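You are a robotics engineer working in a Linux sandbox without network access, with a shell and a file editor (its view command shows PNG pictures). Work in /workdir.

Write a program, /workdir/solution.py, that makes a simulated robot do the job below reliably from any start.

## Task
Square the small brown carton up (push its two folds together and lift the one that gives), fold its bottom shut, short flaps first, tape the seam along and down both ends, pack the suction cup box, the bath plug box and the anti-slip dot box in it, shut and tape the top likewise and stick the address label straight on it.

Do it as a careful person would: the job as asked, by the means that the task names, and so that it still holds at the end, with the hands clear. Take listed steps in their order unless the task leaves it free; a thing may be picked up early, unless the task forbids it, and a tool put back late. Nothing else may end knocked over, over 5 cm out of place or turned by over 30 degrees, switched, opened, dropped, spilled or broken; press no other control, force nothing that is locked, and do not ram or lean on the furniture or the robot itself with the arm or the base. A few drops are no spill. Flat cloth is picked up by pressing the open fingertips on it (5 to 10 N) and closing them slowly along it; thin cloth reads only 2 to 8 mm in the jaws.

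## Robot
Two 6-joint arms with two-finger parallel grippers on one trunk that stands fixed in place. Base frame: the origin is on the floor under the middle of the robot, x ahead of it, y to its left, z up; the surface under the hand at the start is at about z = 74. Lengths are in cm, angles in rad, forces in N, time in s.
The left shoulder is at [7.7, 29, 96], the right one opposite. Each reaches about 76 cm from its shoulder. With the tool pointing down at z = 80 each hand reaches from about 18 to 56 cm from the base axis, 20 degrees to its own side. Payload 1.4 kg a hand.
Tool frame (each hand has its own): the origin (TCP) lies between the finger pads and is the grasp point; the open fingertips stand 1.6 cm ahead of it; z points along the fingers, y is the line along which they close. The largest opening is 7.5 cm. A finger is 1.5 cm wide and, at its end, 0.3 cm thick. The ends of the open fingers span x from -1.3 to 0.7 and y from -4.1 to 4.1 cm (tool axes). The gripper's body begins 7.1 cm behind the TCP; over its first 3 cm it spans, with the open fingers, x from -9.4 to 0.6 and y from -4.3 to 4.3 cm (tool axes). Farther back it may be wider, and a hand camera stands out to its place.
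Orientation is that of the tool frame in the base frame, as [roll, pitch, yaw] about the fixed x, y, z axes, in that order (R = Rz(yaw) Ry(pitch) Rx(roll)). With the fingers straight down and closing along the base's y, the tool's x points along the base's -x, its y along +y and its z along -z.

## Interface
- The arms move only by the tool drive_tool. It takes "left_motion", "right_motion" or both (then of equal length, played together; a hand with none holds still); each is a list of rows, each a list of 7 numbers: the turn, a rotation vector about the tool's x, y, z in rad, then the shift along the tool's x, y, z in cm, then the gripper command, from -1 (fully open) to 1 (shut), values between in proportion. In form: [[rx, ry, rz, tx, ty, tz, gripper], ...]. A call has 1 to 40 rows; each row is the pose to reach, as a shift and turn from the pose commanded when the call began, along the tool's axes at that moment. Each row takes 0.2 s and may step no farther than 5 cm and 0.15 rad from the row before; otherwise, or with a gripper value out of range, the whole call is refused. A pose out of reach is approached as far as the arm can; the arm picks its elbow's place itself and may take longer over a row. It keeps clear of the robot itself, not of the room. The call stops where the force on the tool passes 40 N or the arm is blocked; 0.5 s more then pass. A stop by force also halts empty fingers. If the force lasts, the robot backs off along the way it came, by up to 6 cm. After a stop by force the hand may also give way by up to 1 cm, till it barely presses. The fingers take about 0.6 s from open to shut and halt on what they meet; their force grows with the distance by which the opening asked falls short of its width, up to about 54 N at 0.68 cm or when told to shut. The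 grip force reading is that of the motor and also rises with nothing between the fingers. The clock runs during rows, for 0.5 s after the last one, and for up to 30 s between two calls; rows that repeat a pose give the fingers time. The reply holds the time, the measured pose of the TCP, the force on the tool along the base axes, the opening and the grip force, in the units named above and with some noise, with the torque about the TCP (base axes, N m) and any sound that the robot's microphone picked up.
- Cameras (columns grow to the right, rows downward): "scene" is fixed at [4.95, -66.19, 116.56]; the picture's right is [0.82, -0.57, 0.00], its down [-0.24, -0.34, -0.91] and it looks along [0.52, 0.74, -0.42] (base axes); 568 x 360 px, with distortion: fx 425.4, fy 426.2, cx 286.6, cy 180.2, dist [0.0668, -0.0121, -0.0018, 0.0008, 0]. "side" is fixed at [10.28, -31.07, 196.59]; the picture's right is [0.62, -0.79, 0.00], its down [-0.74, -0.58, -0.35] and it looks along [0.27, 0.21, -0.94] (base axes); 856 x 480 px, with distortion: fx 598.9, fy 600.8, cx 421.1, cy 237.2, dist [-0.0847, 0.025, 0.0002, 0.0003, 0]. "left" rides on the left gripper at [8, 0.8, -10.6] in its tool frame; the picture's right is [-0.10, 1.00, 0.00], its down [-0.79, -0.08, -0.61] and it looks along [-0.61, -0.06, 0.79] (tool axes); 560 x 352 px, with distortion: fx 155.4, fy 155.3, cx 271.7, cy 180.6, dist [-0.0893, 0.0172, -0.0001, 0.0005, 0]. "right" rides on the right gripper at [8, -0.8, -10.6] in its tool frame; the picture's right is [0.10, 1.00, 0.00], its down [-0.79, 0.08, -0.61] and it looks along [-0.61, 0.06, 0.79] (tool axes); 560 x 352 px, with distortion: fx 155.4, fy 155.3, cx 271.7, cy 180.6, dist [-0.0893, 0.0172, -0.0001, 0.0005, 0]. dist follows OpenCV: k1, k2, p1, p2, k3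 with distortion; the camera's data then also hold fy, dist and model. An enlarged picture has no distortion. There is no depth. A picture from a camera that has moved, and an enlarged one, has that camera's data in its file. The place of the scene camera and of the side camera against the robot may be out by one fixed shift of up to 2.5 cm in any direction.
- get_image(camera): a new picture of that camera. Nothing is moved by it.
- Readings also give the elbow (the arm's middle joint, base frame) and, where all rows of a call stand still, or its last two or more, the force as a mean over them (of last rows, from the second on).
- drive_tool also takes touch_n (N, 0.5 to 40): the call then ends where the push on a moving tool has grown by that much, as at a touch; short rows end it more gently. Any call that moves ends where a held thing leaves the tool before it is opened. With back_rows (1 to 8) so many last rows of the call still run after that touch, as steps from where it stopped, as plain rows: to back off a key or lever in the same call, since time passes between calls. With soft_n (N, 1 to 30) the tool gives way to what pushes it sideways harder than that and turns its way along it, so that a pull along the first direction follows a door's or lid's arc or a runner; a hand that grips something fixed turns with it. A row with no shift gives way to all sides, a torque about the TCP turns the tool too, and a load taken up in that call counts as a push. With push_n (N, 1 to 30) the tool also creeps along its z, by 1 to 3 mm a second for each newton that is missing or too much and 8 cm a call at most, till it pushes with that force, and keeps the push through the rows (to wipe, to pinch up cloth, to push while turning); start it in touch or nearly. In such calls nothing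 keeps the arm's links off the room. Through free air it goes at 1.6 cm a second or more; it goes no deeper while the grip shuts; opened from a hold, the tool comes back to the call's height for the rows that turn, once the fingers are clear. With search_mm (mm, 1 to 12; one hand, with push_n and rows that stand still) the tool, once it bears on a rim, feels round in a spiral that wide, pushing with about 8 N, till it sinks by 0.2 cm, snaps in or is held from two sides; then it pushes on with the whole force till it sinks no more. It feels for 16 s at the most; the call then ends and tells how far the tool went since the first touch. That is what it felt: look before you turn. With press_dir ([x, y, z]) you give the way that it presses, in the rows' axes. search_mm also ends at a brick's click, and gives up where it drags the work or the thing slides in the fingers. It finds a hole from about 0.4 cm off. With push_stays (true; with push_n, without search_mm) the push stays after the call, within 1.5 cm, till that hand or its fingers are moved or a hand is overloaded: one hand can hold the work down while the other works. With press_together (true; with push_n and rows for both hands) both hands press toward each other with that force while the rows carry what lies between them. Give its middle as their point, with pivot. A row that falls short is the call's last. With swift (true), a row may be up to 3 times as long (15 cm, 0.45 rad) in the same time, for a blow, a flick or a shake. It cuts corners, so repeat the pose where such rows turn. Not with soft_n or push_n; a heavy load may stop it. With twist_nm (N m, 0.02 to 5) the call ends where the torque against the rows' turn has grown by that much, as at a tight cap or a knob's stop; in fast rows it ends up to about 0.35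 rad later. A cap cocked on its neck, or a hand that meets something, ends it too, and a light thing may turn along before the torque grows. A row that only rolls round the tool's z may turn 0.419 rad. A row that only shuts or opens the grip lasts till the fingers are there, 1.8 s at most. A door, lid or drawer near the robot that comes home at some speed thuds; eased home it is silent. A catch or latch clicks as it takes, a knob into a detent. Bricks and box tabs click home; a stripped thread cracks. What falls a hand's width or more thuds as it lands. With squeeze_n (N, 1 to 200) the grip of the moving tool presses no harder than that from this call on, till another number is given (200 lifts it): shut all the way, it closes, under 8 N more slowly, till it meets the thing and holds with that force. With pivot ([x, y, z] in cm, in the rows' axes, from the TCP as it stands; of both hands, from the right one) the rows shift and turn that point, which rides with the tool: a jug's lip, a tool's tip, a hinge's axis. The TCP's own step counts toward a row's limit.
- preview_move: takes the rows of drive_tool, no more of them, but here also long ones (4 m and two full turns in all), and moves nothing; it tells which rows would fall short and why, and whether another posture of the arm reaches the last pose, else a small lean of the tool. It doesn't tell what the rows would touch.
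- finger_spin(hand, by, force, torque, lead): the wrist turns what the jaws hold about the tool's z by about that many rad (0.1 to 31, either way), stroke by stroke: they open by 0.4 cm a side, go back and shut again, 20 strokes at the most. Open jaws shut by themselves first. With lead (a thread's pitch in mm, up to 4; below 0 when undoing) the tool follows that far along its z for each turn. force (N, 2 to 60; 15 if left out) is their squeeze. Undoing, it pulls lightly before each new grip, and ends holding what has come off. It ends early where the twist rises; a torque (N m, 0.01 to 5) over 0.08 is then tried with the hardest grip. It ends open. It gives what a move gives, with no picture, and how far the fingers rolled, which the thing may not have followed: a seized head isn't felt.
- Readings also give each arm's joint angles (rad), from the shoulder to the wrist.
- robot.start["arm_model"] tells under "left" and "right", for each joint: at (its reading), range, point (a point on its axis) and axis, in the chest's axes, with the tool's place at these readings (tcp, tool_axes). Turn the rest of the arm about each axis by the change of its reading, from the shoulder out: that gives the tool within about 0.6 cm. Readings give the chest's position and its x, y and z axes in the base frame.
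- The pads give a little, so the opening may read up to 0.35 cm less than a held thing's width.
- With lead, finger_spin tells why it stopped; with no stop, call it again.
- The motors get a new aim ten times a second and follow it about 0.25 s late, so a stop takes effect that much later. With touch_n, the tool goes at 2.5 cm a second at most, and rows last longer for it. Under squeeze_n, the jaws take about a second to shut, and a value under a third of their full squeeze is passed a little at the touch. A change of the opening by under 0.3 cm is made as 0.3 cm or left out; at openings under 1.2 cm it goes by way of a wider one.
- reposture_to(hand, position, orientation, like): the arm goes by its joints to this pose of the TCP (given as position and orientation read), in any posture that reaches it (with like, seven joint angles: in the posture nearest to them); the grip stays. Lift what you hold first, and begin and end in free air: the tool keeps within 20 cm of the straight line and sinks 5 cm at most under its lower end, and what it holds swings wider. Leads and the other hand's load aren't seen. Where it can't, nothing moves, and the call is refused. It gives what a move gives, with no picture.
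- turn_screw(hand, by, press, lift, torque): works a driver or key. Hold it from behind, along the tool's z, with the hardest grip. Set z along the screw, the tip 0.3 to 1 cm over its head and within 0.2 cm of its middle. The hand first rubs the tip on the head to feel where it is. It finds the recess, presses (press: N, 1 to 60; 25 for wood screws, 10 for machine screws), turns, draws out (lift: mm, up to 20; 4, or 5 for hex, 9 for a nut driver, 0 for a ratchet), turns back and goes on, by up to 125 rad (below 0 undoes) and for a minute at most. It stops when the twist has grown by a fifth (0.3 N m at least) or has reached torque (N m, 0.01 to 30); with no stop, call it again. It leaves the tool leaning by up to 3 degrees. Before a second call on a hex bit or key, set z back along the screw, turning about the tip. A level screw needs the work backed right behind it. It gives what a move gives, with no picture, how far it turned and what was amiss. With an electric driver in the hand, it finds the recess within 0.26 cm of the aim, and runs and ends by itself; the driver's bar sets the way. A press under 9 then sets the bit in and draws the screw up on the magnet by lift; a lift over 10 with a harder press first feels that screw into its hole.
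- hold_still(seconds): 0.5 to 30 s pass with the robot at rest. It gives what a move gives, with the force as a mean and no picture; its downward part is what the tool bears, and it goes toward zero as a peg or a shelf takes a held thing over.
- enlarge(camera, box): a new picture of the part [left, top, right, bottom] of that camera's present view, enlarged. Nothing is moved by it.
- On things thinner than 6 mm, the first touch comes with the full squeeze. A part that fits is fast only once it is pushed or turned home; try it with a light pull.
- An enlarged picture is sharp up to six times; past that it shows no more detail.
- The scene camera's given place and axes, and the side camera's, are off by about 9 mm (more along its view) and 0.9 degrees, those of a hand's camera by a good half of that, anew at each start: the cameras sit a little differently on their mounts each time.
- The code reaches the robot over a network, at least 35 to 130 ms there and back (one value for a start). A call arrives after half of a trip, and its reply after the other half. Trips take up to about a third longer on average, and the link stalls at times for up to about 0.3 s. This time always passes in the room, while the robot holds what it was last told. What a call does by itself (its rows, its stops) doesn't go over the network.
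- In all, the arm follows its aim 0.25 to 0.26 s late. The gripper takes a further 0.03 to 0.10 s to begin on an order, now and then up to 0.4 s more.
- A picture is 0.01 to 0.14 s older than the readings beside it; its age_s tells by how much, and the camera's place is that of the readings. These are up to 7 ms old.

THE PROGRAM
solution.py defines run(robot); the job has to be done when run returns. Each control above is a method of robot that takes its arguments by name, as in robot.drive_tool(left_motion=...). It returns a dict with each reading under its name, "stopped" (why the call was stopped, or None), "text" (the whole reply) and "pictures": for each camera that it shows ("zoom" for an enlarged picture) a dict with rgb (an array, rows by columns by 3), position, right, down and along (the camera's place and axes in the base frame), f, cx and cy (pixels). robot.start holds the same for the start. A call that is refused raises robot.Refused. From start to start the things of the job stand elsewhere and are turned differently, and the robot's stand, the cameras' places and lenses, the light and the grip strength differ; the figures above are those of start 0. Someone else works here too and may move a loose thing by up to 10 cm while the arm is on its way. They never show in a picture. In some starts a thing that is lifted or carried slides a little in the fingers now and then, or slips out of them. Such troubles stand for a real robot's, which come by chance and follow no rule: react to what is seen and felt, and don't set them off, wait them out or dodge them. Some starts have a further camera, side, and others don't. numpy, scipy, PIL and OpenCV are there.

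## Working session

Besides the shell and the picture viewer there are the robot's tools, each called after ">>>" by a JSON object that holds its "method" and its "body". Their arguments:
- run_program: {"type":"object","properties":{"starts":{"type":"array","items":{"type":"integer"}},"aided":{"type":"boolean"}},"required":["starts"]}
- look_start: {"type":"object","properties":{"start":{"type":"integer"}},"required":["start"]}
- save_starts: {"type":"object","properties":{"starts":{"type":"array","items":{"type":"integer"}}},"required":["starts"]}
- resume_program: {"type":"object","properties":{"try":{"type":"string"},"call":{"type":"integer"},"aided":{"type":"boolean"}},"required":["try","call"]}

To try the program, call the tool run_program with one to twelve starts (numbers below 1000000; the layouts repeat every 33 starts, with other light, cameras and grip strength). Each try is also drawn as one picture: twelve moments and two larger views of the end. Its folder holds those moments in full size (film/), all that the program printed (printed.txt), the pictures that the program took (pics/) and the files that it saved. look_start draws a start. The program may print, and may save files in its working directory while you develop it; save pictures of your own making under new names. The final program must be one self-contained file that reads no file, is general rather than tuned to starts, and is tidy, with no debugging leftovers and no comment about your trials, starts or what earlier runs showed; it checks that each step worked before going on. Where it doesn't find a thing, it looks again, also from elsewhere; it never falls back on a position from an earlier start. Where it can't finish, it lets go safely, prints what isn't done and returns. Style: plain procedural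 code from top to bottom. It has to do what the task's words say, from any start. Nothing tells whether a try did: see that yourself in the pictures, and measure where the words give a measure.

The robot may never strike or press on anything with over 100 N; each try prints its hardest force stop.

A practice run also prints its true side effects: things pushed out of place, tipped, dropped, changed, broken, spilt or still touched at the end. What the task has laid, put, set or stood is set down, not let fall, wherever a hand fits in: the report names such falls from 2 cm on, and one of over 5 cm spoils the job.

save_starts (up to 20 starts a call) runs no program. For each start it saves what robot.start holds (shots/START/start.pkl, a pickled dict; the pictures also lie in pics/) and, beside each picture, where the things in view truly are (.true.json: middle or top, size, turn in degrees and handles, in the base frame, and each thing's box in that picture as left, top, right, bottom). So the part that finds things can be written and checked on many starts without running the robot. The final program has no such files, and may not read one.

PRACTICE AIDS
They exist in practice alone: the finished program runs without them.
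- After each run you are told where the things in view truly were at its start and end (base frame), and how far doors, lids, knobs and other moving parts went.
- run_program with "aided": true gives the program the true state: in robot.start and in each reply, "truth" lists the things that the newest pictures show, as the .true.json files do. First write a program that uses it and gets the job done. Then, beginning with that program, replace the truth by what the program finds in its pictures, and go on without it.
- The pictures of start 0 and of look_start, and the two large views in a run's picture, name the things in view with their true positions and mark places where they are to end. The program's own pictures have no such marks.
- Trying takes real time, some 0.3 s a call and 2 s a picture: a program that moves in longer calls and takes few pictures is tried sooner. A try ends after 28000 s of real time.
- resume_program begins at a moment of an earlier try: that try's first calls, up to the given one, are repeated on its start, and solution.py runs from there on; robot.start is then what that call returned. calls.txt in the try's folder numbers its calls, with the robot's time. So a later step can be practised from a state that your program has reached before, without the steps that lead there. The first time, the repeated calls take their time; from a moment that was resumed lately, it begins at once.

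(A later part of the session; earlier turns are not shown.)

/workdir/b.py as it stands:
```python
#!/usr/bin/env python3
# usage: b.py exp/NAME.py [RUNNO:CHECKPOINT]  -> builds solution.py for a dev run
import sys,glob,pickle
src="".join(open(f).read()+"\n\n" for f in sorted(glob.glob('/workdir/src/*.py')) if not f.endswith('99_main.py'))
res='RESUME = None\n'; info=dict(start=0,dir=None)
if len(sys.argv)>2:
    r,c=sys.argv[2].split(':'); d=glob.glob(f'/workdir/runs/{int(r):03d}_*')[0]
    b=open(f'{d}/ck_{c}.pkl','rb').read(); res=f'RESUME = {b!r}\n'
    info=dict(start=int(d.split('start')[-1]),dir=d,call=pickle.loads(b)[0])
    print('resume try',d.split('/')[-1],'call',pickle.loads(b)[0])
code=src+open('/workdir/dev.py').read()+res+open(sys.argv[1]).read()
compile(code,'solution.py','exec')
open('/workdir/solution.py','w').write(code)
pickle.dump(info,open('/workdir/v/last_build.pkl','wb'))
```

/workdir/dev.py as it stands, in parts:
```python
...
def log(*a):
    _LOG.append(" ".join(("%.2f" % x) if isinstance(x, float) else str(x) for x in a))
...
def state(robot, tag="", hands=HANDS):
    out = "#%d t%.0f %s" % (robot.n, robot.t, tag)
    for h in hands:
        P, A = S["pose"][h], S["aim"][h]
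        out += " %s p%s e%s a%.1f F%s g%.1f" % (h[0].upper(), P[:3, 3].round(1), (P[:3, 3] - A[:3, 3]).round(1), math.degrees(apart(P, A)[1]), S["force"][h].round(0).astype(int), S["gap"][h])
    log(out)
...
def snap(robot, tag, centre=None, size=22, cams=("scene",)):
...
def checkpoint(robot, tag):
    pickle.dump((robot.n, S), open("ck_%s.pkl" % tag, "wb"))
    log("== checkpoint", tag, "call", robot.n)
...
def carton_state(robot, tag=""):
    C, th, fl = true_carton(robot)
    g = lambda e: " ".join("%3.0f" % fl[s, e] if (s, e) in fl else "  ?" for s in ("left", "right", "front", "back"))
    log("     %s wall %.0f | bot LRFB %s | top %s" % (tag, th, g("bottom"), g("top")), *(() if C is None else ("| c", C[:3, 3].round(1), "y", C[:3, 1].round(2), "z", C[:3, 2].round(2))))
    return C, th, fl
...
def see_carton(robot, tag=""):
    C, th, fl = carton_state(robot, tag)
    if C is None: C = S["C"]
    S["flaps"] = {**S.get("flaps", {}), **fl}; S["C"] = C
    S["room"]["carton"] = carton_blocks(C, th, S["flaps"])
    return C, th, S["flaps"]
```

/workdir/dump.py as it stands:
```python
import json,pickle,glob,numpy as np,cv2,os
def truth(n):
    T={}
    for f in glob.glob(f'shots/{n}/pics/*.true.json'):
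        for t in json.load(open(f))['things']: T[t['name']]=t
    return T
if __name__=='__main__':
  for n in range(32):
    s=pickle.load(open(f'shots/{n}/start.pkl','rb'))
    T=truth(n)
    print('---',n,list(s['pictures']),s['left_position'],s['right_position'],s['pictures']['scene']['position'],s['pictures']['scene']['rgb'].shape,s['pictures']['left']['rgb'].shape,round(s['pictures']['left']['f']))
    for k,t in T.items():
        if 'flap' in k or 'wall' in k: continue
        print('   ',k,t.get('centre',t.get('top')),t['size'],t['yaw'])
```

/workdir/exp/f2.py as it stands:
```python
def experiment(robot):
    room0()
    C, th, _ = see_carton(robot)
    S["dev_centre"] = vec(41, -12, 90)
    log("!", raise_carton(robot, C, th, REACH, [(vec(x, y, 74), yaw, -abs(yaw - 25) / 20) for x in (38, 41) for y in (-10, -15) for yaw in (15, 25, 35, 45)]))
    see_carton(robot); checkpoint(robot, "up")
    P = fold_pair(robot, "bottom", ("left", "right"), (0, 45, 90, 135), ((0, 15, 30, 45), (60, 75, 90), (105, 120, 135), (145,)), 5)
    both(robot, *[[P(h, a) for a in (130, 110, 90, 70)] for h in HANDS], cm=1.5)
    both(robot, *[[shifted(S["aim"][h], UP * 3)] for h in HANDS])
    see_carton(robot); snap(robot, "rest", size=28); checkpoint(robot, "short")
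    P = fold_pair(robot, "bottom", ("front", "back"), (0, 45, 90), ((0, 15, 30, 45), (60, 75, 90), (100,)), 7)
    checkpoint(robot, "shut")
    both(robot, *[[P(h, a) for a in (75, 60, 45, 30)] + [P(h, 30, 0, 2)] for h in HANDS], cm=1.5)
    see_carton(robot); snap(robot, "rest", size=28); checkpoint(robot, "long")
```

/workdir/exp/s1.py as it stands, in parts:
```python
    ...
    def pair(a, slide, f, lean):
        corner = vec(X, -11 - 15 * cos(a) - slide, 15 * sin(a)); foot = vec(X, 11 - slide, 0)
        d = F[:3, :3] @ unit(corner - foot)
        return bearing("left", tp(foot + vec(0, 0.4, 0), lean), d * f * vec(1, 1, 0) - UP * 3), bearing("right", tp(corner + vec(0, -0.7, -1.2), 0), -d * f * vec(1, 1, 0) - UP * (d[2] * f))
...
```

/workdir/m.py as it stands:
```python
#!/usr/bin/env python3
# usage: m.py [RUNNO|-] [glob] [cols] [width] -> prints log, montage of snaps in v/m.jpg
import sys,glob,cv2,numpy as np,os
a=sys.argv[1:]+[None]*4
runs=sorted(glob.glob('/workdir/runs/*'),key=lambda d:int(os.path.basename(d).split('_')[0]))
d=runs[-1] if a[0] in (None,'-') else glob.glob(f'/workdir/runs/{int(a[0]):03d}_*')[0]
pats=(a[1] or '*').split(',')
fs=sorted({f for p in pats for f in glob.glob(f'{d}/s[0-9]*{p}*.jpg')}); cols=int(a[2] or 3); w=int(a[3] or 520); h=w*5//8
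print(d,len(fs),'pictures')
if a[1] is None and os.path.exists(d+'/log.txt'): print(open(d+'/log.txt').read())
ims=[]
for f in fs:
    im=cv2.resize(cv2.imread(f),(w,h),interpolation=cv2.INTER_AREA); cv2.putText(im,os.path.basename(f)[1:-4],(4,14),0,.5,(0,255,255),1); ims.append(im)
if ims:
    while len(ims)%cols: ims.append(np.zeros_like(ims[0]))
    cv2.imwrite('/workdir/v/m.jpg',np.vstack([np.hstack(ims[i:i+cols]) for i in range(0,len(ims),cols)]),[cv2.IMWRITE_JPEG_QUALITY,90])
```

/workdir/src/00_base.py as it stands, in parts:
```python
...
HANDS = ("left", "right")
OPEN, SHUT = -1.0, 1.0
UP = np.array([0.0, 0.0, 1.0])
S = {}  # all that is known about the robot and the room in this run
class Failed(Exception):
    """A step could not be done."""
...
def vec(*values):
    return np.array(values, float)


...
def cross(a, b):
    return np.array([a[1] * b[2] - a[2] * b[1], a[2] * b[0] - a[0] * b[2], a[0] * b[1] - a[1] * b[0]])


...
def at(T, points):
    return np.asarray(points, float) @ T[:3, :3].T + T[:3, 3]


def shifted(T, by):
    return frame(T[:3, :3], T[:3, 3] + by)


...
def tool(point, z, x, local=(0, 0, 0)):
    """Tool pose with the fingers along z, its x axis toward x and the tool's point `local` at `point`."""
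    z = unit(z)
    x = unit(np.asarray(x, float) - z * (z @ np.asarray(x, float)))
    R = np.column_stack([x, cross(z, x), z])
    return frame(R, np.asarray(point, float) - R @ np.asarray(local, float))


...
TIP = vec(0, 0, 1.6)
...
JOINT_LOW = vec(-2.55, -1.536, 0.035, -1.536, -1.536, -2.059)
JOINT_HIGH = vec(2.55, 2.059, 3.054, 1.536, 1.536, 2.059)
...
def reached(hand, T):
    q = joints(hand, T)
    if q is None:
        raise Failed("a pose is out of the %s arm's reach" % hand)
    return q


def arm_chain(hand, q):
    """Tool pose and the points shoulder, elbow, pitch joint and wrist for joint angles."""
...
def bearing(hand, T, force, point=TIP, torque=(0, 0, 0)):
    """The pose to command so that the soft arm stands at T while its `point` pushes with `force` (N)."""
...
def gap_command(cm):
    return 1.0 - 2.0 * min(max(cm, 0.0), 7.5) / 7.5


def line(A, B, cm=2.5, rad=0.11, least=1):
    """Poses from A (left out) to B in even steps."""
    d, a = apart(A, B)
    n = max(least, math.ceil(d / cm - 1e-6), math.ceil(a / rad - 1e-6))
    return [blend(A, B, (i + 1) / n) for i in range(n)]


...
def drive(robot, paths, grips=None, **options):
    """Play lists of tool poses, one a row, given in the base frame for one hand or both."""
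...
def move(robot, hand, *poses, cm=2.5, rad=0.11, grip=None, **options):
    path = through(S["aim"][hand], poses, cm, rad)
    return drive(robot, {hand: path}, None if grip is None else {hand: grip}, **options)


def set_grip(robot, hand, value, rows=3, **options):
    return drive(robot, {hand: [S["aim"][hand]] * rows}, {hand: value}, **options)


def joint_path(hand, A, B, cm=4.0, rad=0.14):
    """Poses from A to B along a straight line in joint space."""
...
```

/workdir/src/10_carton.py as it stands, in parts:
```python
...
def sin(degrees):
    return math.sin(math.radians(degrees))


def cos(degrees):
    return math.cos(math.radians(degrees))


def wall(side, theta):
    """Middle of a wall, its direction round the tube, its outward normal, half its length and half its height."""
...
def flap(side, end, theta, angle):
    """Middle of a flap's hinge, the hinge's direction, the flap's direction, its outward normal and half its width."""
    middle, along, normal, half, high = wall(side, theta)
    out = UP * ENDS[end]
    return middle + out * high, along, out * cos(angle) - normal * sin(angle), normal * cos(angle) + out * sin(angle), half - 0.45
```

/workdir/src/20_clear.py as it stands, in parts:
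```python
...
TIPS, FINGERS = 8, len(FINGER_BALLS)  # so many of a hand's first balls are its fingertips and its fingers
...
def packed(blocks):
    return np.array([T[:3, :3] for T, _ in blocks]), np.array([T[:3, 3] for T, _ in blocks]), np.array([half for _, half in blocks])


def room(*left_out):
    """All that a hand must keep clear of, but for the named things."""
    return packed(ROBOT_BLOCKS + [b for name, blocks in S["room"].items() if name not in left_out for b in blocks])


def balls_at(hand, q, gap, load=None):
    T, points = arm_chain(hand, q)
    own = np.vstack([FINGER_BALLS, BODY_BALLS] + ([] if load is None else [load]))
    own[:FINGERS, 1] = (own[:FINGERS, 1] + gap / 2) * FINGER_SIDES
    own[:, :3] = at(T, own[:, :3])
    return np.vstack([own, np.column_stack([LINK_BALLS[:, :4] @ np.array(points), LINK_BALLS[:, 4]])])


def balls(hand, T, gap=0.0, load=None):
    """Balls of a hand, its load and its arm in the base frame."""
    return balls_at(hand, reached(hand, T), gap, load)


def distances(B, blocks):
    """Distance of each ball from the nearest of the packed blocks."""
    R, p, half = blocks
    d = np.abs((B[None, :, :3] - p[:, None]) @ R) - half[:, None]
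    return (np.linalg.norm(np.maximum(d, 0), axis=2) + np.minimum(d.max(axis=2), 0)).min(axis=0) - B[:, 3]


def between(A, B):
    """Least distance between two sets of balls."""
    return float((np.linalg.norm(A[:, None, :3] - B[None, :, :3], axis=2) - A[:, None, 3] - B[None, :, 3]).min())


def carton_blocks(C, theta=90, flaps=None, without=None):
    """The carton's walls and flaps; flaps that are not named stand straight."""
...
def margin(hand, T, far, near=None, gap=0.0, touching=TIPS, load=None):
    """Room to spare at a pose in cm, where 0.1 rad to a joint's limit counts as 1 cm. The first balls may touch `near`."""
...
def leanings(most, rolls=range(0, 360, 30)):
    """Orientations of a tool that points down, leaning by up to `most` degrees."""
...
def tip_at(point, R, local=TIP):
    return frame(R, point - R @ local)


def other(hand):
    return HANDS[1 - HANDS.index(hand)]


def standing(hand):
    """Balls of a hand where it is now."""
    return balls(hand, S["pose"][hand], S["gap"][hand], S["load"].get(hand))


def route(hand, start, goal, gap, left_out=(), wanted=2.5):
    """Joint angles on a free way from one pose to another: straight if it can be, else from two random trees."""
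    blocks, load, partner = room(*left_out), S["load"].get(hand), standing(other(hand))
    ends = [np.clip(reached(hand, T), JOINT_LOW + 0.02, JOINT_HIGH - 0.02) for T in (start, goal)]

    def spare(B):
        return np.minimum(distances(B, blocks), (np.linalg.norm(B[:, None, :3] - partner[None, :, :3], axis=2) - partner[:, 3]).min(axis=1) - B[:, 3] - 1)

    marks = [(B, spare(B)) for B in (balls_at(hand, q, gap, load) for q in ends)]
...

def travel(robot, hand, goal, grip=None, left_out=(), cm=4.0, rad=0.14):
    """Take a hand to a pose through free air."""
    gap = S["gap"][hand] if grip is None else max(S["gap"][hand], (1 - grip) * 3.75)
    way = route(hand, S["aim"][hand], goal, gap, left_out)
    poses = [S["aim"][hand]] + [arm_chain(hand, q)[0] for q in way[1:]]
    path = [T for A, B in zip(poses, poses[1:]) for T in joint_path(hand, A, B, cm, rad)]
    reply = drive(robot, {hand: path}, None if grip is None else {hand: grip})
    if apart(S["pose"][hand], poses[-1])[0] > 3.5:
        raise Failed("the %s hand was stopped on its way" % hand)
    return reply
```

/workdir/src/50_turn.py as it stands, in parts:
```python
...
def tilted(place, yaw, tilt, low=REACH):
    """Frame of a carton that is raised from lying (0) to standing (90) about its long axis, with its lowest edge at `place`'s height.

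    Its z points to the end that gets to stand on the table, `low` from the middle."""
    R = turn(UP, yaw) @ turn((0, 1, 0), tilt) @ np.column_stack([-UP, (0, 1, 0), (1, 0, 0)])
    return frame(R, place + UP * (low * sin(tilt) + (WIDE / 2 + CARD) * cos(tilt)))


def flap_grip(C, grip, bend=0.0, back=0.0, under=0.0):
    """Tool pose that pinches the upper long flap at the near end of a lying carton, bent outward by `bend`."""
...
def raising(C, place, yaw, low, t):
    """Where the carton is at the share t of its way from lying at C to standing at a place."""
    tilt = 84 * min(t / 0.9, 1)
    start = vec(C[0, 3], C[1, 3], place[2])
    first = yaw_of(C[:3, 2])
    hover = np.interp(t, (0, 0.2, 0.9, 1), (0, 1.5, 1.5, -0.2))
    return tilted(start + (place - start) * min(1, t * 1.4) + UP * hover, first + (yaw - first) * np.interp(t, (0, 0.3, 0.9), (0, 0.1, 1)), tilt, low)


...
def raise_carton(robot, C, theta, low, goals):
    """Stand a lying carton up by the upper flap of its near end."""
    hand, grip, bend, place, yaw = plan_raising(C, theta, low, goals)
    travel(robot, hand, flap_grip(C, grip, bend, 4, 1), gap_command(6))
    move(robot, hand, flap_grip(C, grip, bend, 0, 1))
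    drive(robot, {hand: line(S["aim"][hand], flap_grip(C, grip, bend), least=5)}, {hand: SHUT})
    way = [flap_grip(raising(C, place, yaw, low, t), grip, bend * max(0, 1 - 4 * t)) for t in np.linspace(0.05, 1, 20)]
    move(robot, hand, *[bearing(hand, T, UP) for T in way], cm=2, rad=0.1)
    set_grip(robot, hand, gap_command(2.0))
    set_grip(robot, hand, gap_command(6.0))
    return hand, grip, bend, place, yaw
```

```bash
cd /workdir && ./m.py
```

```text
/workdir/runs/030_start0 3 pictures
      wall 87 | bot LRFB  -0  -0   ?   0 | top  -0  -0   ?  -0 | c [ 44.5 -18.7  81.8] y [-0.15  0.99  0.  ] z [ 0.99  0.15 -0.  ]
! ('right', (-3.5, -15, 1), 25, array([ 38., -15.,  74.]), 25)
      wall 86 | bot LRFB  -0  -0   1  -3 | top  -0  -0   ?   0 | c [ 40.5 -13.2  87.3] y [-0.39  0.92  0.  ] z [ 0.08  0.04 -1.  ]
== checkpoint up call 33
      wall 86 | bot LRFB  -0  -0   1  -3 | top  -0  -0   ?   0 | c [ 40.5 -13.2  87.3] y [-0.39  0.92  0.  ] z [ 0.08  0.04 -1.  ]
! pair 1.61 ['left', 'right'] [-0.   -0.5  -0.87] [ 0.87  0.43 -0.25] [ 0.25  0.43 -0.87] [ 0.06 -0.9  -0.43] [1.5  1.29 2.62 4.18]
#37 t88 a45 L p[37.8 -2.3 99. ] e[-0.3  4.   2.2] a5.9 F[-4 12 11] g0.0 R p[ 46.5 -22.1  98. ] e[ 3.9 -3.1  1.5] a10.4 F[ 7 -8  4] g0.3
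      wall 81 | bot LRFB   0  -0   1  16 | top  -0   ?  10   0 | c [ 41.  -12.3  90.3] y [-0.12  0.81  0.58] z [ 0.04  0.58 -0.81]
#38 t90 a90 L p[40.4 -5.2 98.3] e[2.3 0.4 7.2] a9.5 F[-6 12 18] g0.0 R p[ 49.  -20.6  97.6] e[ 6.5 -1.6  5.5] a17.8 F[ 4 -5  7] g0.3
      wall 98 | bot LRFB  -3  -0   1  40 | top  -0   ?   3  -1 | c [ 43.8 -14.6  90.4] y [-0.19  0.82  0.54] z [-0.2   0.51 -0.84]
#39 t92 a135 L p[42.7 -6.5 97.3] e[ 5.3 -3.9 10.4] a21.8 F[-4  6 17] g0.0 R p[ 51.1 -20.9  96.6] e[6.8 0.9 8. ] a19.9 F[ 2 -1 14] g0.3
      wall 105 | bot LRFB -13  -0   1  51 | top  -0   ?  -7   4 | c [ 46.2 -15.9  90.2] y [-0.21  0.79  0.57] z [-0.31  0.5  -0.81]
#40 t93 a145 L p[42.4 -6.1 96. ] e[ 5.1 -4.3  9.6] a21.4 F[-2  5 18] g0.0 R p[ 51.6 -21.2  96.4] e[6.7 1.5 8.1] a20.1 F[ 0  0 14] g0.3
      wall 105 | bot LRFB -14  -0   0  52 | top  -0   ?  -7   5 | c [ 46.6 -16.1  90.2] y [-0.23  0.78  0.58] z [-0.34  0.5  -0.8 ]
      wall 110 | bot LRFB -10  -0   0  34 | top  -0   ?   1  -2 | c [ 39.2 -15.8  90.5] y [-0.13  0.83  0.54] z [-0.28  0.5  -0.82]
== checkpoint short call 44
      wall 110 | bot LRFB -10  -0   0  34 | top  -0   ?   1  -2 | c [ 39.2 -15.8  90.5] y [-0.13  0.83  0.54] z [-0.28  0.5  -0.82]
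Traceback (most recent call last):
  File "solution.py", line 594, in run
    experiment(robot)
    ~~~~~~~~~~^^^^^^^
  File "solution.py", line 717, in experiment
    P = fold_pair(robot, "bottom", ("front", "back"), (0, 45, 90), ((0, 15, 30, 45), (60, 75, 90), (100,)), 7)
  File "solution.py", line 695, in fold_pair
    who, R, along = choose_pair(C, th, end, sides, keys, rest)
                    ~~~~~~~~~~~^^^^^^^^^^^^^^^^^^^^^^^^^^^^^^^
  File "solution.py", line 691, in choose_pair
    b = max(best, key=lambda e: e[0]); log("! pair", b[0], b[1], b[2][:, 2], b[2][:, 0], b[3][:, 2], b[3][:, 0], np.array(b[4:]))
ValueError: max() iterable argument is empty

real time 38 s, calls 44, sim 97 s
```

View /workdir/v/m.jpg

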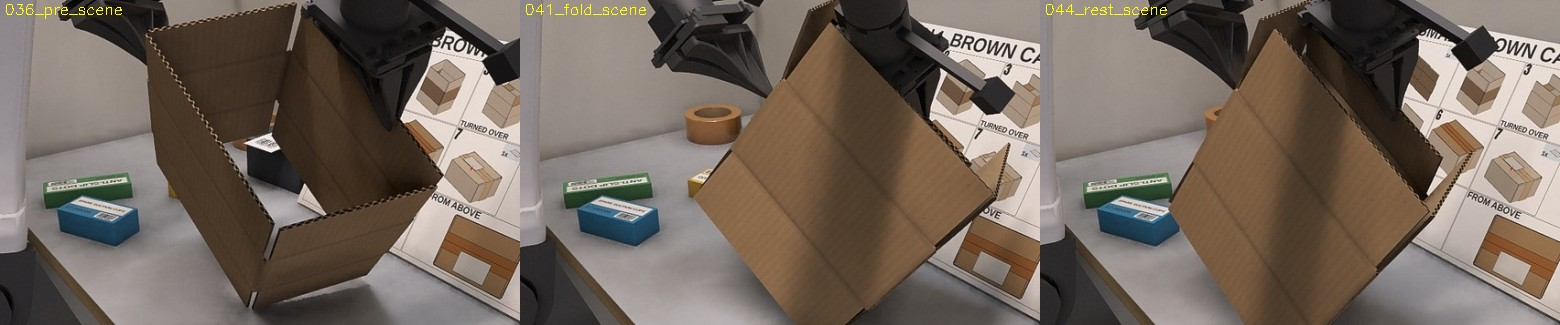

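```bash
cd /workdir && cat > r.py <<'E'
#!/usr/bin/env python3
# usage: r.py RUNNO first last [hand] -> readings of calls
import sys,glob,pickle,numpy as np
d=glob.glob(f'/workdir/runs/{int(sys.argv[1]):03d}_*')[0]
for n,name,kw,r,aim in pickle.load(open(d+'/rec.pkl','rb')):
    if int(sys.argv[2])<=n<=int(sys.argv[3]) and name not in('enlarge','get_image'):
        print(n,name,kw,'t',r.get('time'),r.get('stopped'),*[(h[0],r[h+'_position'],r[h+'_ft_force'],r[h+'_finger_gap'],r[h+'_grip_force']) for h in (sys.argv[4:] or ('left','right')) if h+'_position' in r])
E
chmod +x r.py; ./r.py 30 28 35 right
```

```text
28 drive_tool {} t 66.4 None ('r', [30.92, -23.48, 92.89], [-1.2, 0.4, 0.9], 6.05, 0.1)
29 drive_tool {} t 67.5 None ('r', [34.31, -23.94, 91.1], [-0.6, -1.1, 1.2], 6.05, 0.0)
30 drive_tool {} t 69.2 None ('r', [35.14, -23.8, 92.61], [0.6, -0.3, -0.7], 0.28, 53.7)
31 drive_tool {} t 74.1 None ('r', [46.4, -14.87, 100.47], [0.8, 0.5, 2.9], 0.26, 53.6)
32 drive_tool {} t 75.9 None ('r', [46.02, -15.06, 100.08], [-0.1, -0.4, 0.1], 1.97, 0.5)
33 drive_tool {} t 77.4 None ('r', [45.87, -15.17, 99.9], [-0.1, -0.5, -0.4], 5.97, 0.0)
34 drive_tool {} t 83.0 None ('r', [45.87, -15.17, 99.9], [-0.9, 0.2, -0.5], 5.97, 0.7)
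35 drive_tool {} t 85.5 None ('r', [45.38, -26.59, 99.23], [-2.0, 0.1, 0.2], 0.26, 54.2)
```

```bash
cd /workdir && python3 - <<'E'
import pickle,numpy as np
for n,name,kw,r,aim in pickle.load(open('runs/030_start0/rec.pkl','rb')):
    if 30<=n<=34:
        T={t['name'].replace('small brown carton','c'):t for t in r['truth']}
        print(n,aim['right'][:3,3].round(1),r['right_position'],[ (k,T[k]['centre'],T[k].get('now')) for k in ('c','c back bottom flap','c front top flap','c back top flap') if k in T], r['text'][-80:])
E
```

```text
30 [ 34.4 -23.8  91.1] [35.14, -23.8, 92.61] [('c', [44.5, -17.8, 74.5], None), ('c back bottom flap', [37.3, -20.2, 91.6], -17.2), ('c front top flap', [53.3, -16.6, 74.2], 3.9), ('c back top flap', [54.6, -17.8, 89.2], 0.1)] 01, -0.0, 96.01]
chest axes: [[1.0, 0.0, 0.0], [0.0, 1.0, 0.0], [0.0, 0.0, 1.0]]
31 [ 34.9 -23.8  92. ] [46.4, -14.87, 100.47] [('c', [32.7, -16.2, 86.3], None), ('c back bottom flap', [45.4, -11.5, 97.8], 0.2), ('c back top flap', [48.4, -10.2, 80.3], 0.1)] 01, -0.0, 96.01]
chest axes: [[1.0, 0.0, 0.0], [0.0, 1.0, 0.0], [0.0, 0.0, 1.0]]
32 [ 45.5 -15.5  99.2] [46.02, -15.06, 100.08] [('c', [32.5, -16.0, 86.5], None), ('c back bottom flap', [45.7, -11.5, 97.7], -2.6), ('c back top flap', [48.1, -10.5, 80.1], 0.1)] 01, -0.0, 96.01]
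chest axes: [[1.0, 0.0, 0.0], [0.0, 1.0, 0.0], [0.0, 0.0, 1.0]]
33 [ 45.5 -15.5  99.2] [45.87, -15.17, 99.9] [('c', [33.3, -15.7, 86.6], None), ('c back bottom flap', [47.2, -10.9, 96.8], -2.8), ('c back top flap', [48.5, -10.3, 79.1], 0.1)] 01, -0.0, 96.01]
chest axes: [[1.0, 0.0, 0.0], [0.0, 1.0, 0.0], [0.0, 0.0, 1.0]]
34 [ 45.5 -15.5  99.2] [45.87, -15.17, 99.9] [('c', [33.3, -15.7, 86.6], None), ('c back bottom flap', [47.2, -10.9, 96.8], -2.8), ('c back top flap', [48.5, -10.4, 79.1], 0.1)] 01, -0.0, 96.01]
chest axes: [[1.0, 0.0, 0.0], [0.0, 1.0, 0.0], [0.0, 0.0, 1.0]]
```

```bash
cd /workdir && python3 - <<'E'
s=open('src/20_clear.py').read()
a=s.index('def route(');b=s.index('def travel(')
s=s[:a]+'''def spare_room(B, blocks, partner):
    """Distance of each ball from the blocks and from the other arm's balls."""
    apart_from = (np.linalg.norm(B[:, None, :3] - partner[None, :, :3], axis=2) - partner[:, 3]).min(axis=1) - B[:, 3] - 1
    return np.minimum(distances(B, blocks), apart_from)


def free_way(hand, a, b, ends, gap, blocks, wanted=2.5):
    """Whether the straight way between two sets of joint angles keeps clear; less is asked near the tight `ends`."""
    load, partner = S["load"].get(hand), standing(other(hand))
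    marks = [(B, spare_room(B, blocks, partner)) for B in (balls_at(hand, q, gap, load) for q in ends)]
    count = int(np.abs((b - a) * vec(50, 50, 40, 25, 20, 12)).sum() / 2.0) + 1
    for i in sorted(range(1, count + 1), key=lambda i: -(i & -i)):
        B = balls_at(hand, a + (b - a) * i / count, gap, load)
        need = np.min([had - 0.3 + 0.12 * np.linalg.norm(B[:, :3] - M[:, :3], axis=1) for M, had in marks], axis=0)
        if (spare_room(B, blocks, partner) < np.minimum(need, wanted)).any():
            return False
    return True


def within_limits(q, spare=0.02):
    return np.clip(q, JOINT_LOW + spare, JOINT_HIGH - spare)


def route(hand, start, goal, gap, blocks):
    """Joint angles on a free way from one pose to another: straight if it can be, else from two random trees."""
    ends = [within_limits(reached(hand, T)) for T in (start, goal)]
    if free_way(hand, *ends, ends, gap, blocks):
        return ends
    dice = np.random.default_rng(0)
    trees = [[(q, None)] for q in ends]
    low, high = within_limits(vec(-1.6, -0.6, 0.6, -9, -1.3, -9), 0.08), within_limits(vec(1.6, 1.5, 2.7, 9, 1.3, 9), 0.08)
    for step in range(2500):
        tree, facing = trees[step % 2], trees[1 - step % 2]
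        aim = dice.uniform(low, high) if step % 3 == 0 else np.clip(tree[dice.integers(len(tree))][0] + dice.normal(0, 0.3, 6), low, high)
        node = min(tree, key=lambda n: np.abs(n[0] - aim).sum())
        q = node[0] + (aim - node[0]) * min(1.0, dice.uniform(0.1, 0.5) / (np.abs(aim - node[0]).max() + 1e-9))
        if not free_way(hand, node[0], q, ends, gap, blocks):
            continue
        tree.append((q, node))
        meeting = min(facing, key=lambda n: np.abs(n[0] - q).sum())
        if free_way(hand, q, meeting[0], ends, gap, blocks):
            halves = [[], []]
            for half, node in zip(halves, (tree[-1], meeting)):
                while node:
                    half.append(node[0])
                    node = node[1]
            way = halves[step % 2][::-1] + halves[1 - step % 2]
            kept = [0]
            while kept[-1] < len(way) - 1:
                i = kept[-1]
                kept.append(next(j for j in range(len(way) - 1, i, -1) if j == i + 1 or free_way(hand, way[i], way[j], ends, gap, blocks)))
            return [way[i] for i in kept]
    raise Failed("the %s hand finds no free way" % hand)


def withdraw(robot, hand, wanted=3.0):
    """Take a hand a short way off from what it is near, with its fingers as they are."""
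    blocks, partner, gap = room(), standing(other(hand)), S["gap"][hand]
    start = within_limits(reached(hand, S["pose"][hand]))
    dice = np.random.default_rng(0)
    steps = dice.normal(0, 1, (1500, 6)) * np.linspace(0, 0.3, 1500)[:, None] * vec(0.5, 0.7, 1, 1, 0.6, 0.3)
    for step in sorted(steps, key=lambda d: np.abs(d * vec(3, 2, 1.5, 1, 1.5, 1)).sum()):
        q = within_limits(start + step, 0.05)
        if spare_room(balls_at(hand, q, gap, S["load"].get(hand)), blocks, partner).min() >= wanted and free_way(hand, start, q, [start], gap, blocks):
            return drive(robot, {hand: joint_path(hand, S["aim"][hand], arm_chain(hand, q)[0], 2.0, 0.1)})
    raise Failed("the %s hand finds no way out" % hand)


'''+s[b:].replace("goal, gap, left_out)","goal, gap, room(*left_out))")
open('src/20_clear.py','w').write(s)
s=open('src/50_turn.py').read()
s=s.replace("tilt = 84 *","tilt = 87 *").replace('''    set_grip(robot, hand, gap_command(2.0))
    set_grip(robot, hand, gap_command(6.0))
''','''    set_grip(robot, hand, gap_command(2.0))
    B = tilted(place, yaw, 90, low)
    move(robot, hand, shifted(S["aim"][hand], (flap_grip(B, grip) - way[-1])[:3, 3] * vec(1, 1, 0)), grip=gap_command(6.0))
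    S["room"]["carton"] = carton_blocks(B, theta)
    withdraw(robot, hand)
''')
open('src/50_turn.py','w').write(s)
E
cat exp/_fold.py exp/f2.py > /tmp/e.py; ./b.py /tmp/e.py 25:square; time ./dry.py | tail -4; grep '^!' /tmp/dry/log.txt
```

```text
resume try 025_start0 call 27
ValueError: max() iterable argument is empty

real time 7 s, calls 34, sim 17 s

! ('right', (-3.5, -30, 1), 15, array([ 38., -15.,  74.]), 35)
real	0m7.470s
user	0m7.465s
sys	0m0.092s
```

>>> {"method": "resume_program", "body": {"try": "025_start0", "call": 27, "aided": true}}

```text
start 0: the program ran to its end; ended at 133 s after 27 calls; force stops 0; side effects: order carton is still touched; order carton front bottom is still touched; order carton back bottom is still touched; picture: runs/031_start0/film.png
truly, at the start (base frame, cm): suction cup box middle [30.2, 14.2, 75.8], turned -61.0 degrees; small brown carton inside top [39.8, -7.0, 81.8], turned -87.0 degrees; bath plug box middle [47.3, 17.1, 75.5], turned 116.0 degrees; anti-slip dot box middle [32.8, 26.1, 75.3], turned 164.0 degrees; address label middle [60.8, 14.3, 81.5], turned -78.0 degrees; small brown carton left bottom flap middle [35.6, -3.7, 74.8], turned to 0.0 degrees (shut 90.0, open 0.0); small brown carton front bottom flap middle [35.4, -7.3, 74.2], turned to 0.0 degrees (shut 90.0, open 0.0); small brown carton back bottom flap middle [36.1, -22.2, 75.1], turned to 0.0 degrees (shut 90.0, open 0.0); small brown carton left wall middle [44.1, -3.3, 74.8], turned to 2.0 degrees (shut 90.0, open 0.0); small brown carton right bottom flap middle [36.6, -25.7, 74.4], turned to -0.0 degrees (shut 90.0, open 0.0); small brown carton back wall middle [44.9, -21.8, 75.1], turned to 178.0 degrees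 (shut 90.0, open 0.0); small brown carton right wall middle [45.1, -25.3, 74.4], turned to 2.0 degrees (shut 90.0, open 0.0); small brown carton left top flap middle [52.6, -2.9, 74.8], turned to 0.0 degrees (shut 90.0, open 0.0); small brown carton front top flap middle [53.1, -6.4, 74.2], turned to 0.0 degrees (shut 90.0, open 0.0); small brown carton back top flap middle [53.8, -21.4, 75.1], turned to 0.0 degrees (shut 90.0, open 0.0); label feeder middle [64.1, 15.0, 77.7], turned -78.0 degrees
truly, at the end (base frame, cm): small brown carton middle [32.5, -21.5, 90.2], turned -53.0 degrees; suction cup box middle [30.2, 14.2, 75.8], turned -61.0 degrees; small brown carton inside top [39.2, -16.5, 93.3], turned -53.0 degrees; bath plug box middle [47.3, 17.1, 75.5], turned 116.0 degrees; anti-slip dot box middle [32.8, 26.1, 75.3], turned 164.0 degrees; address label middle [60.8, 14.3, 81.5], turned -78.0 degrees; small brown carton front bottom flap middle [33.8, -20.5, 98.9], turned to 1.7 degrees (shut 90.0, open 0.0); small brown carton back bottom flap middle [45.5, -12.3, 96.4], turned to 12.0 degrees (shut 90.0, open 0.0); small brown carton left bottom flap middle [34.9, -10.5, 94.5], turned to 74.1 degrees (shut 90.0, open 0.0); small brown carton back wall middle [44.9, -12.7, 87.6], turned to 91.5 degrees (shut 90.0, open 0.0); small brown carton right bottom flap middle [43.9, -22.5, 93.9], turned to 83.5 degrees (shut 90.0, open 0.0); small brown carton left wall middle [32.1, -8.1, 88.9], turned to 88.5 degrees (shut 90.0, open 0.0); small brown carton front top flap middle [31.0, -22.6, 81.5], turned to -7.3 degrees (shut 90.0, open 0.0); small brown carton right wall middle [45.4, -26.1, 88.9], turned to 88.5 degrees (shut 90.0, open 0.0); small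 brown carton left top flap middle [30.9, -8.9, 80.5], turned to -0.1 degrees (shut 90.0, open 0.0); small brown carton right top flap middle [44.3, -26.9, 80.5], turned to 0.5 degrees (shut 90.0, open 0.0)
truly, parts that move: small brown carton left bottom flap turns from 90 (shut) to 0 (open) degrees: 0 at the start, 0 to 135.2 on the way, 74.1 at the end; small brown carton front bottom flap turns from 90 (shut) to 0 (open) degrees: 0 at the start, -4.9 to 5.5 on the way, 1.7 at the end; small brown carton back bottom flap turns from 90 (shut) to 0 (open) degrees: 0 at the start, -9 to 15.3 on the way, 12 at the end; small brown carton left wall turns from 90 (shut) to 0 (open) degrees: 2 at the start, 2 to 88.9 on the way, 88.5 at the end; small brown carton right bottom flap turns from 90 (shut) to 0 (open) degrees: -0 at the start, -0 to 154 on the way, 83.5 at the end; small brown carton back wall turns from 90 (shut) to 0 (open) degrees: 178 at the start, 91.1 to 178 on the way, 91.5 at the end; small brown carton right wall turns from 90 (shut) to 0 (open) degrees: 2 at the start, 2 to 88.9 on the way, 88.5 at the end; small brown carton left top flap turns from 90 (shut) to 0 (open) degrees: 0 at the start, -0.1 to 0 on the way, -0.1 at the end
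```

```bash
cd /workdir && ./m.py
```

```text
/workdir/runs/031_start0 6 pictures
      wall 87 | bot LRFB  -0  -0   ?   0 | top  -0  -0   ?  -0 | c [ 44.5 -18.7  81.8] y [-0.15  0.99  0.  ] z [ 0.99  0.15 -0.  ]
! ('right', (-3.5, -30, 1), 15, array([ 38., -15.,  74.]), 35)
      wall 81 | bot LRFB   0  -0   1   1 | top  -0   0   ?   0 | c [ 38.6 -15.4  86.6] y [-0.55  0.83 -0.  ] z [ 0.  0. -1.]
== checkpoint up call 34
      wall 81 | bot LRFB   0  -0   1   1 | top  -0   0   ?   0 | c [ 38.6 -15.4  86.6] y [-0.55  0.83 -0.  ] z [ 0.  0. -1.]
! pair 1.69 ['left', 'right'] [-0.   -0.5  -0.87] [ 0.87  0.43 -0.25] [ 0.25  0.43 -0.87] [ 0.06 -0.9  -0.43] [1.5  1.41 2.13 3.95]
#38 t100 a45 L p[35.2 -7.6 96.9] e[-0.3  1.2  0.8] a1.3 F[-4  6  2] g0.0 R p[ 45.  -22.1  97. ] e[ 2.6 -2.   1.4] a7.5 F[ 3 -5  3] g0.0
      wall 81 | bot LRFB  42  33  -5  -3 | top  -0   0   ?   1 | c [ 38.7 -15.1  86.6] y [-0.58  0.82  0.  ] z [-0.  0. -1.]
#39 t102 a90 L p[36.9 -9.2 94.2] e[ 1.8 -0.9  3.8] a7.1 F[0 2 6] g0.0 R p[ 44.5 -20.8  94.4] e[ 2.5 -0.6  3.1] a7.0 F[-1 -4 11] g0.0
      wall 86 | bot LRFB  69  69  -4  -4 | top  -0   0   ?   4 | c [ 39.3 -15.4  86.6] y [-0.58  0.81  0.  ] z [-0.  0. -1.]
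#40 t104 a135 L p[35.7 -7.5 88.2] e[ 1.9 -2.1  2.2] a6.9 F[ 3 -3  4] g0.0 R p[ 43.8 -21.8  88.8] e[-0.   1.2  0.9] a2.3 F[-2  2  2] g0.0
      wall 87 | bot LRFB 135 143  -1  -1 | top  -0   0   ?   2 | c [ 39.3 -15.6  86.6] y [-0.58  0.82  0.  ] z [-0. -0. -1.]
#41 t105 a145 L p[35.8 -7.6 88.1] e[ 2.2 -2.9  2.6] a8.6 F[ 3 -5  4] g0.0 R p[ 44.2 -22.5  88.2] e[-0.4  1.3  0.7] a2.8 F[-3  3  3] g0.0
      wall 87 | bot LRFB 133 154  -1  -1 | top  -0   0   ?   2 | c [ 39.3 -15.6  86.6] y [-0.58  0.82  0.  ] z [ 0.  0. -1.]
      wall 87 | bot LRFB  74  82  -1  -1 | top  -0   0   ?   1 | c [ 39.5 -16.   86.6] y [-0.57  0.82  0.  ] z [-0.  0. -1.]
== checkpoint short call 45
      wall 87 | bot LRFB  74  82  -1  -1 | top  -0   0   ?   1 | c [ 39.5 -16.   86.6] y [-0.57  0.82  0.  ] z [-0.  0. -1.]
! pair 2.34 ['back', 'front'] [ 0.35 -0.61 -0.71] [-0.74  0.28 -0.61] [ 0.61  0.35 -0.71] [-0.74  0.57 -0.35] [0.   1.8  3.61 4.5 ]
#49 t126 a45 L p[ 45.4 -11.5  98. ] e[7.  2.  4.5] a14.7 F[ 7  6 10] g0.0 R p[ 31.9 -19.9  94.2] e[-3.3 -1.3 -2. ] a8.6 F[-8 -4  4] g0.0
      wall 89 | bot LRFB  75  82   6  14 | top  -0   ?  -2   2 | c [ 40.  -16.3  86.6] y [-0.53  0.84  0.  ] z [-0.  0. -1.]
#50 t129 a90 L p[ 48.1 -10.7  97.4] e[8.9 1.1 9.3] a21.8 F[ 5  9 12] g0.0 R p[ 34.1 -18.6  92.1] e[-0.1 -0.   2.2] a1.8 F[-11  -9  18] g0.0
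      wall 89 | bot LRFB  75  83   2  15 | top  -0  -0 -20   ? | c [ 42.6 -15.2  86.3] y [-0.5   0.87  0.  ] z [ 0.01  0.   -1.  ]
#51 t130 a100 L p[ 48.8 -10.8  97.3] e[ 8.9  0.5 10.1] a22.8 F[ 4 10 14] g0.0 R p[ 34.5 -18.4  92. ] e[0.8 0.4 3.4] a4.7 F[-13 -10  23] g0.0
      wall 89 | bot LRFB  75  83   2  15 | top  -0   0 -20   ? | c [ 43.1 -15.2  86.3] y [-0.48  0.88  0.  ] z [ 0.  0. -1.]
== checkpoint shut call 52
      wall 88 | bot LRFB  74  84   2  12 | top  -0   0  -7   ? | c [ 38.7 -17.1  88.9] y [-0.6  0.8 -0. ] z [-0.13 -0.1  -0.99]
== checkpoint long call 54
real time 55 s, calls 54, sim 133 s
```

View /workdir/v/m.jpg

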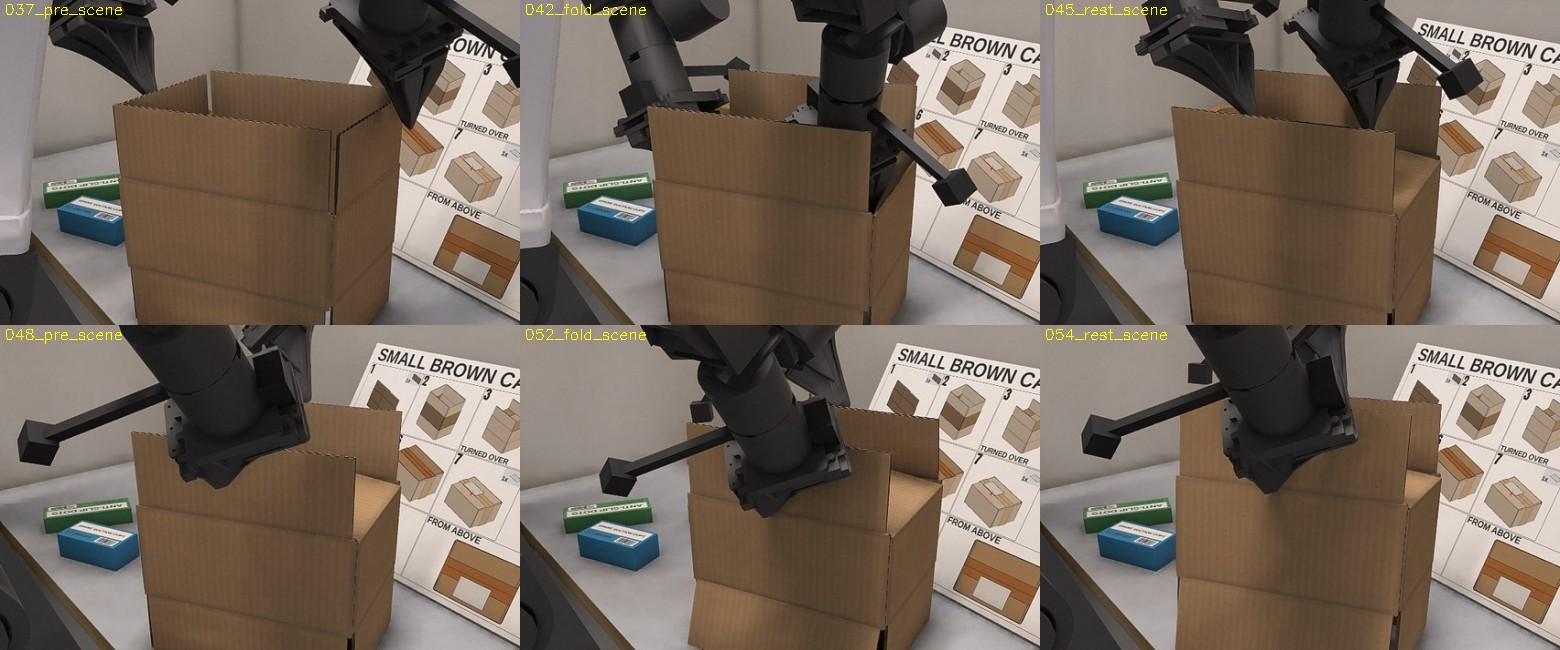

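```bash
cd /workdir && cat > src/40_fold.py <<'E'
# ---------------------------------------------------------------- folding the flaps

PUSH_RADIUS = 5.6  # a fingertip bears on a flap this far from its hinge


def on_flap(C, theta, side, end, angle, along=0.0, off=0.3):
    """A point on a flap's outer face and the way to push it shut."""
    hinge, axis, out, normal, _ = flap(side, end, theta, angle)
    radius = np.interp(angle, (60, 90, 130), (PUSH_RADIUS, 4.8, 5.9))
    return at(C, hinge + out * radius + normal * off + axis * along), -C[:3, :3] @ normal


def sides_for(C, theta, sides):
    """Which hand takes which of two opposite flaps."""
    return dict(zip(HANDS, sorted(sides, key=lambda side: -at(C, wall(side, theta)[0]) @ vec(0.2, 1, 0))))


def push_flaps(robot, pose, angles, force):
    """Fold two flaps toward each other; `pose` gives a hand's pose, its touching point and the way to push at an angle."""
    for angle in angles:
        for _ in range(3):
            wanted = {hand: pose(hand, angle) for hand in HANDS}
            share = min(1.0, angle / 25)
            move_both(robot, *[[bearing(hand, T, way * force * share, point)] for hand, (T, point, way) in wanted.items()], cm=1.2)
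            lag = np.mean([(at(T, point) - at(S["pose"][hand], point)) @ way for hand, (T, point, way) in wanted.items()])
            force = float(np.clip(force + 2.0 * lag, 2.0, 16.0))
            log("      fold", angle, lag, force); carton_state(robot) if angle % 30 == 0 else None
            if lag < 0.9:
                break
    return lag


def short_flap_pose(C, theta, side, end, hold, angle, off=0.3):
    """The open hand folds a short flap with its inner finger; the outer one ends outside the wall."""
    along, sign, splay, lean_high, lean_low = hold
    point, way = on_flap(C, theta, side, end, angle, along, off)
    _, axis, normal, _, _ = wall(side, theta)
    axis, normal = C[:3, :3] @ axis, C[:3, :3] @ normal
    lean = np.interp(angle, (45, 120), (lean_high, lean_low))
    z = -UP * cos(lean) - sign * axis * sin(lean) - normal * sin(splay)
    T = tool(point, z, cross(normal, z) * np.sign(cross(normal, z) @ axis) * sign)
    finger = vec(0, -3.9 * np.sign(T[:3, 1] @ normal), 1.6)
    return tip_at(point, T[:3, :3], finger), finger, way


def plan_short_flaps(C, theta, end, flaps):
    """The hold of each hand with the most room to spare, and that room."""
    who, far, best = sides_for(C, theta, ("left", "right")), room("carton"), (-9.0, None)
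    angles = (0, 45, 90, 130)
    near = [packed(carton_blocks(C, theta, {**flaps, ("left", end): a, ("right", end): a})) for a in angles]
    for along in (-3.5, 3.5):
        found = {}
        for hand, side in who.items():
            options = []
            for sign in (1, -1):
                for splay in (0, 12):
                    def spare(lean, keys):
                        return min(margin(hand, short_flap_pose(C, theta, side, end, (along, sign, splay, lean, lean), angles[k], 2.5 if k == 0 else 0.8)[0],
                                          far, near[k], 7.5, FINGERS) for k in keys)
                    high = max((min(spare(lean, (0, 1)), 1.5) - abs(lean) / 100, lean) for lean in range(-40, 41, 10))
                    low = max((min(spare(lean, (2, 3)), 1.5) - abs(lean) / 100, lean) for lean in range(-20, 21, 5))
                    options.append((min(high[0], low[0]) - splay / 100, (along, sign, splay, high[1], low[1])))
            found[hand] = max(options)
        worth = min(worth for worth, _ in found.values())
        if worth > best[0]:
            best = worth, {hand: hold for hand, (_, hold) in found.items()}
    return best


def fold_short_flaps(robot, C, theta, end, flaps):
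    """Fold both short flaps in and squeeze each against its wall, so that they stay down."""
    who = sides_for(C, theta, ("left", "right"))
    worth, holds = plan_short_flaps(C, theta, end, flaps)
    log("! short", worth, holds)
    if worth < -0.5:
        raise Failed("the short flaps are out of reach")

    def pose(hand, angle, off=0.3):
        return short_flap_pose(C, theta, who[hand], end, holds[hand], angle, off)

    for hand in HANDS:
        travel(robot, hand, pose(hand, 0, 2.5)[0], OPEN)
    push_flaps(robot, pose, (15, 30, 45, 60, 75, 90, 110, 130), 6.0)
    snap(robot, "plunged", size=28)
    pressed = {hand: bearing(hand, pose(hand, 130)[0], -UP * 3) for hand in HANDS}
    drive(robot, {hand: line(S["aim"][hand], pressed[hand], least=8) for hand in HANDS}, dict.fromkeys(HANDS, gap_command(1.2)))
    state(robot, "pinched"); carton_state(robot); snap(robot, "pinched", size=28)
    drive(robot, {hand: [pose(hand, 130)[0]] * 3 for hand in HANDS}, dict.fromkeys(HANDS, OPEN))
    move_both(robot, *[[pose(hand, angle)[0] for angle in (110, 90, 70, 50)] for hand in HANDS], cm=1.5)


def plan_long_flaps(C, theta, end, flaps):
    """An orientation for each shut hand with the most room to spare, and that room."""
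    who, far, angles = sides_for(C, theta, ("front", "back")), room("carton"), (0, 45, 90)
    near = [packed(carton_blocks(C, theta, {**flaps, ("front", end): a, ("back", end): a})) for a in angles]
    found = {}
    for hand, side in who.items():
        points = [on_flap(C, theta, side, end, a, 0, 2.5 if a == 0 else 0.5)[0] for a in angles]
        touch = on_flap(C, theta, side, end, 0, 0, 0.7)[0]
        options = []
        for R in leanings(45):
            spare = 2.0
            for point, blocks in zip(points + [touch], near + near[:1]):
                spare = min(spare, margin(hand, tip_at(point, R), far, blocks, 0, 4) + 0.5) if spare > 0.5 else -1
            if spare > 0.5:
                options.append((spare, R, balls(hand, tip_at(points[1], R))[TIPS:]))
        found[hand] = sorted(options, key=lambda option: -option[0])[:80]
    pairs = [(min(a[0], b[0], between(a[2], b[2]) / 2) + 0.1 * (a[0] + b[0]), dict(left=a[1], right=b[1])) for a in found["left"] for b in found["right"]]
    return max(pairs, key=lambda pair: pair[0], default=(-9.0, None))


def fold_long_flaps(robot, C, theta, end, flaps):
    """Crease both long flaps shut; they spring half open again."""
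    who = sides_for(C, theta, ("front", "back"))
    worth, R = plan_long_flaps(C, theta, end, flaps)
    log("! long", worth, [(r[:, 2], r[:, 0]) for r in R.values()])
    if worth < 0:
        raise Failed("the long flaps are out of reach")

    def pose(hand, angle, off=0.3):
        point, way = on_flap(C, theta, who[hand], end, angle, 0, off)
        return tip_at(point, R[hand]), TIP, way

    for hand in HANDS:
        travel(robot, hand, pose(hand, 0, 2.5)[0], SHUT)
    push_flaps(robot, pose, (12, 24, 36, 48, 60, 75, 90, 100), 9.0)
    state(robot, "shut"); carton_state(robot); snap(robot, "shut", size=28)
    move_both(robot, *[[pose(hand, angle, off)[0] for angle, off in ((80, 0.3), (60, 0.3), (45, 0.5), (35, 1.5))] for hand in HANDS], cm=1.5)
E
python3 - <<'E'
s=open('/workdir/src/00_base.py').read()
s=s.replace('''def set_grip(''','''def move_both(robot, left, right, cm=2.5, rad=0.11, **options):
    """Take both hands through their lists of poses in step."""
    paths = {hand: [S["aim"][hand]] for hand in HANDS}
    for goals in zip(left, right):
        count = max(len(line(paths[hand][-1], T, cm, rad)) for hand, T in zip(HANDS, goals))
        for hand, T in zip(HANDS, goals):
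            paths[hand] += line(paths[hand][-1], T, cm, rad, count)
    return drive(robot, {hand: path[1:] for hand, path in paths.items()}, **options)


def set_grip(''')
open('/workdir/src/00_base.py','w').write(s)
E
cat > exp/f3.py <<'E'
def experiment(robot):
    C, th, fl = see_carton(robot)
    S["dev_centre"] = vec(40, -14, 90)
    fold_short_flaps(robot, C, th, "bottom", fl)
    C, th, fl = see_carton(robot); snap(robot, "rest", size=28); checkpoint(robot, "short")
    fold_long_flaps(robot, C, th, "bottom", fl)
    see_carton(robot); snap(robot, "rest", size=28); checkpoint(robot, "long")
E
./b.py exp/f3.py 31:up; time ./dry.py | tail -9
```

```text
resume try 031_start0 call 34
! short 1.06 {'left': (-3.5, -1, 12, 0, 0), 'right': (-3.5, -1, 12, 20, 5)}
! long 1.33 [(array([-0.  , -0.71, -0.71]), array([-0.87, -0.35,  0.35])), (array([ 0.61,  0.35, -0.71]), array([-0.5 ,  0.87,  0.  ]))]
real time 1 s, calls 63, sim 37 s
real	0m2.099s
user	0m2.022s
sys	0m0.126s
```

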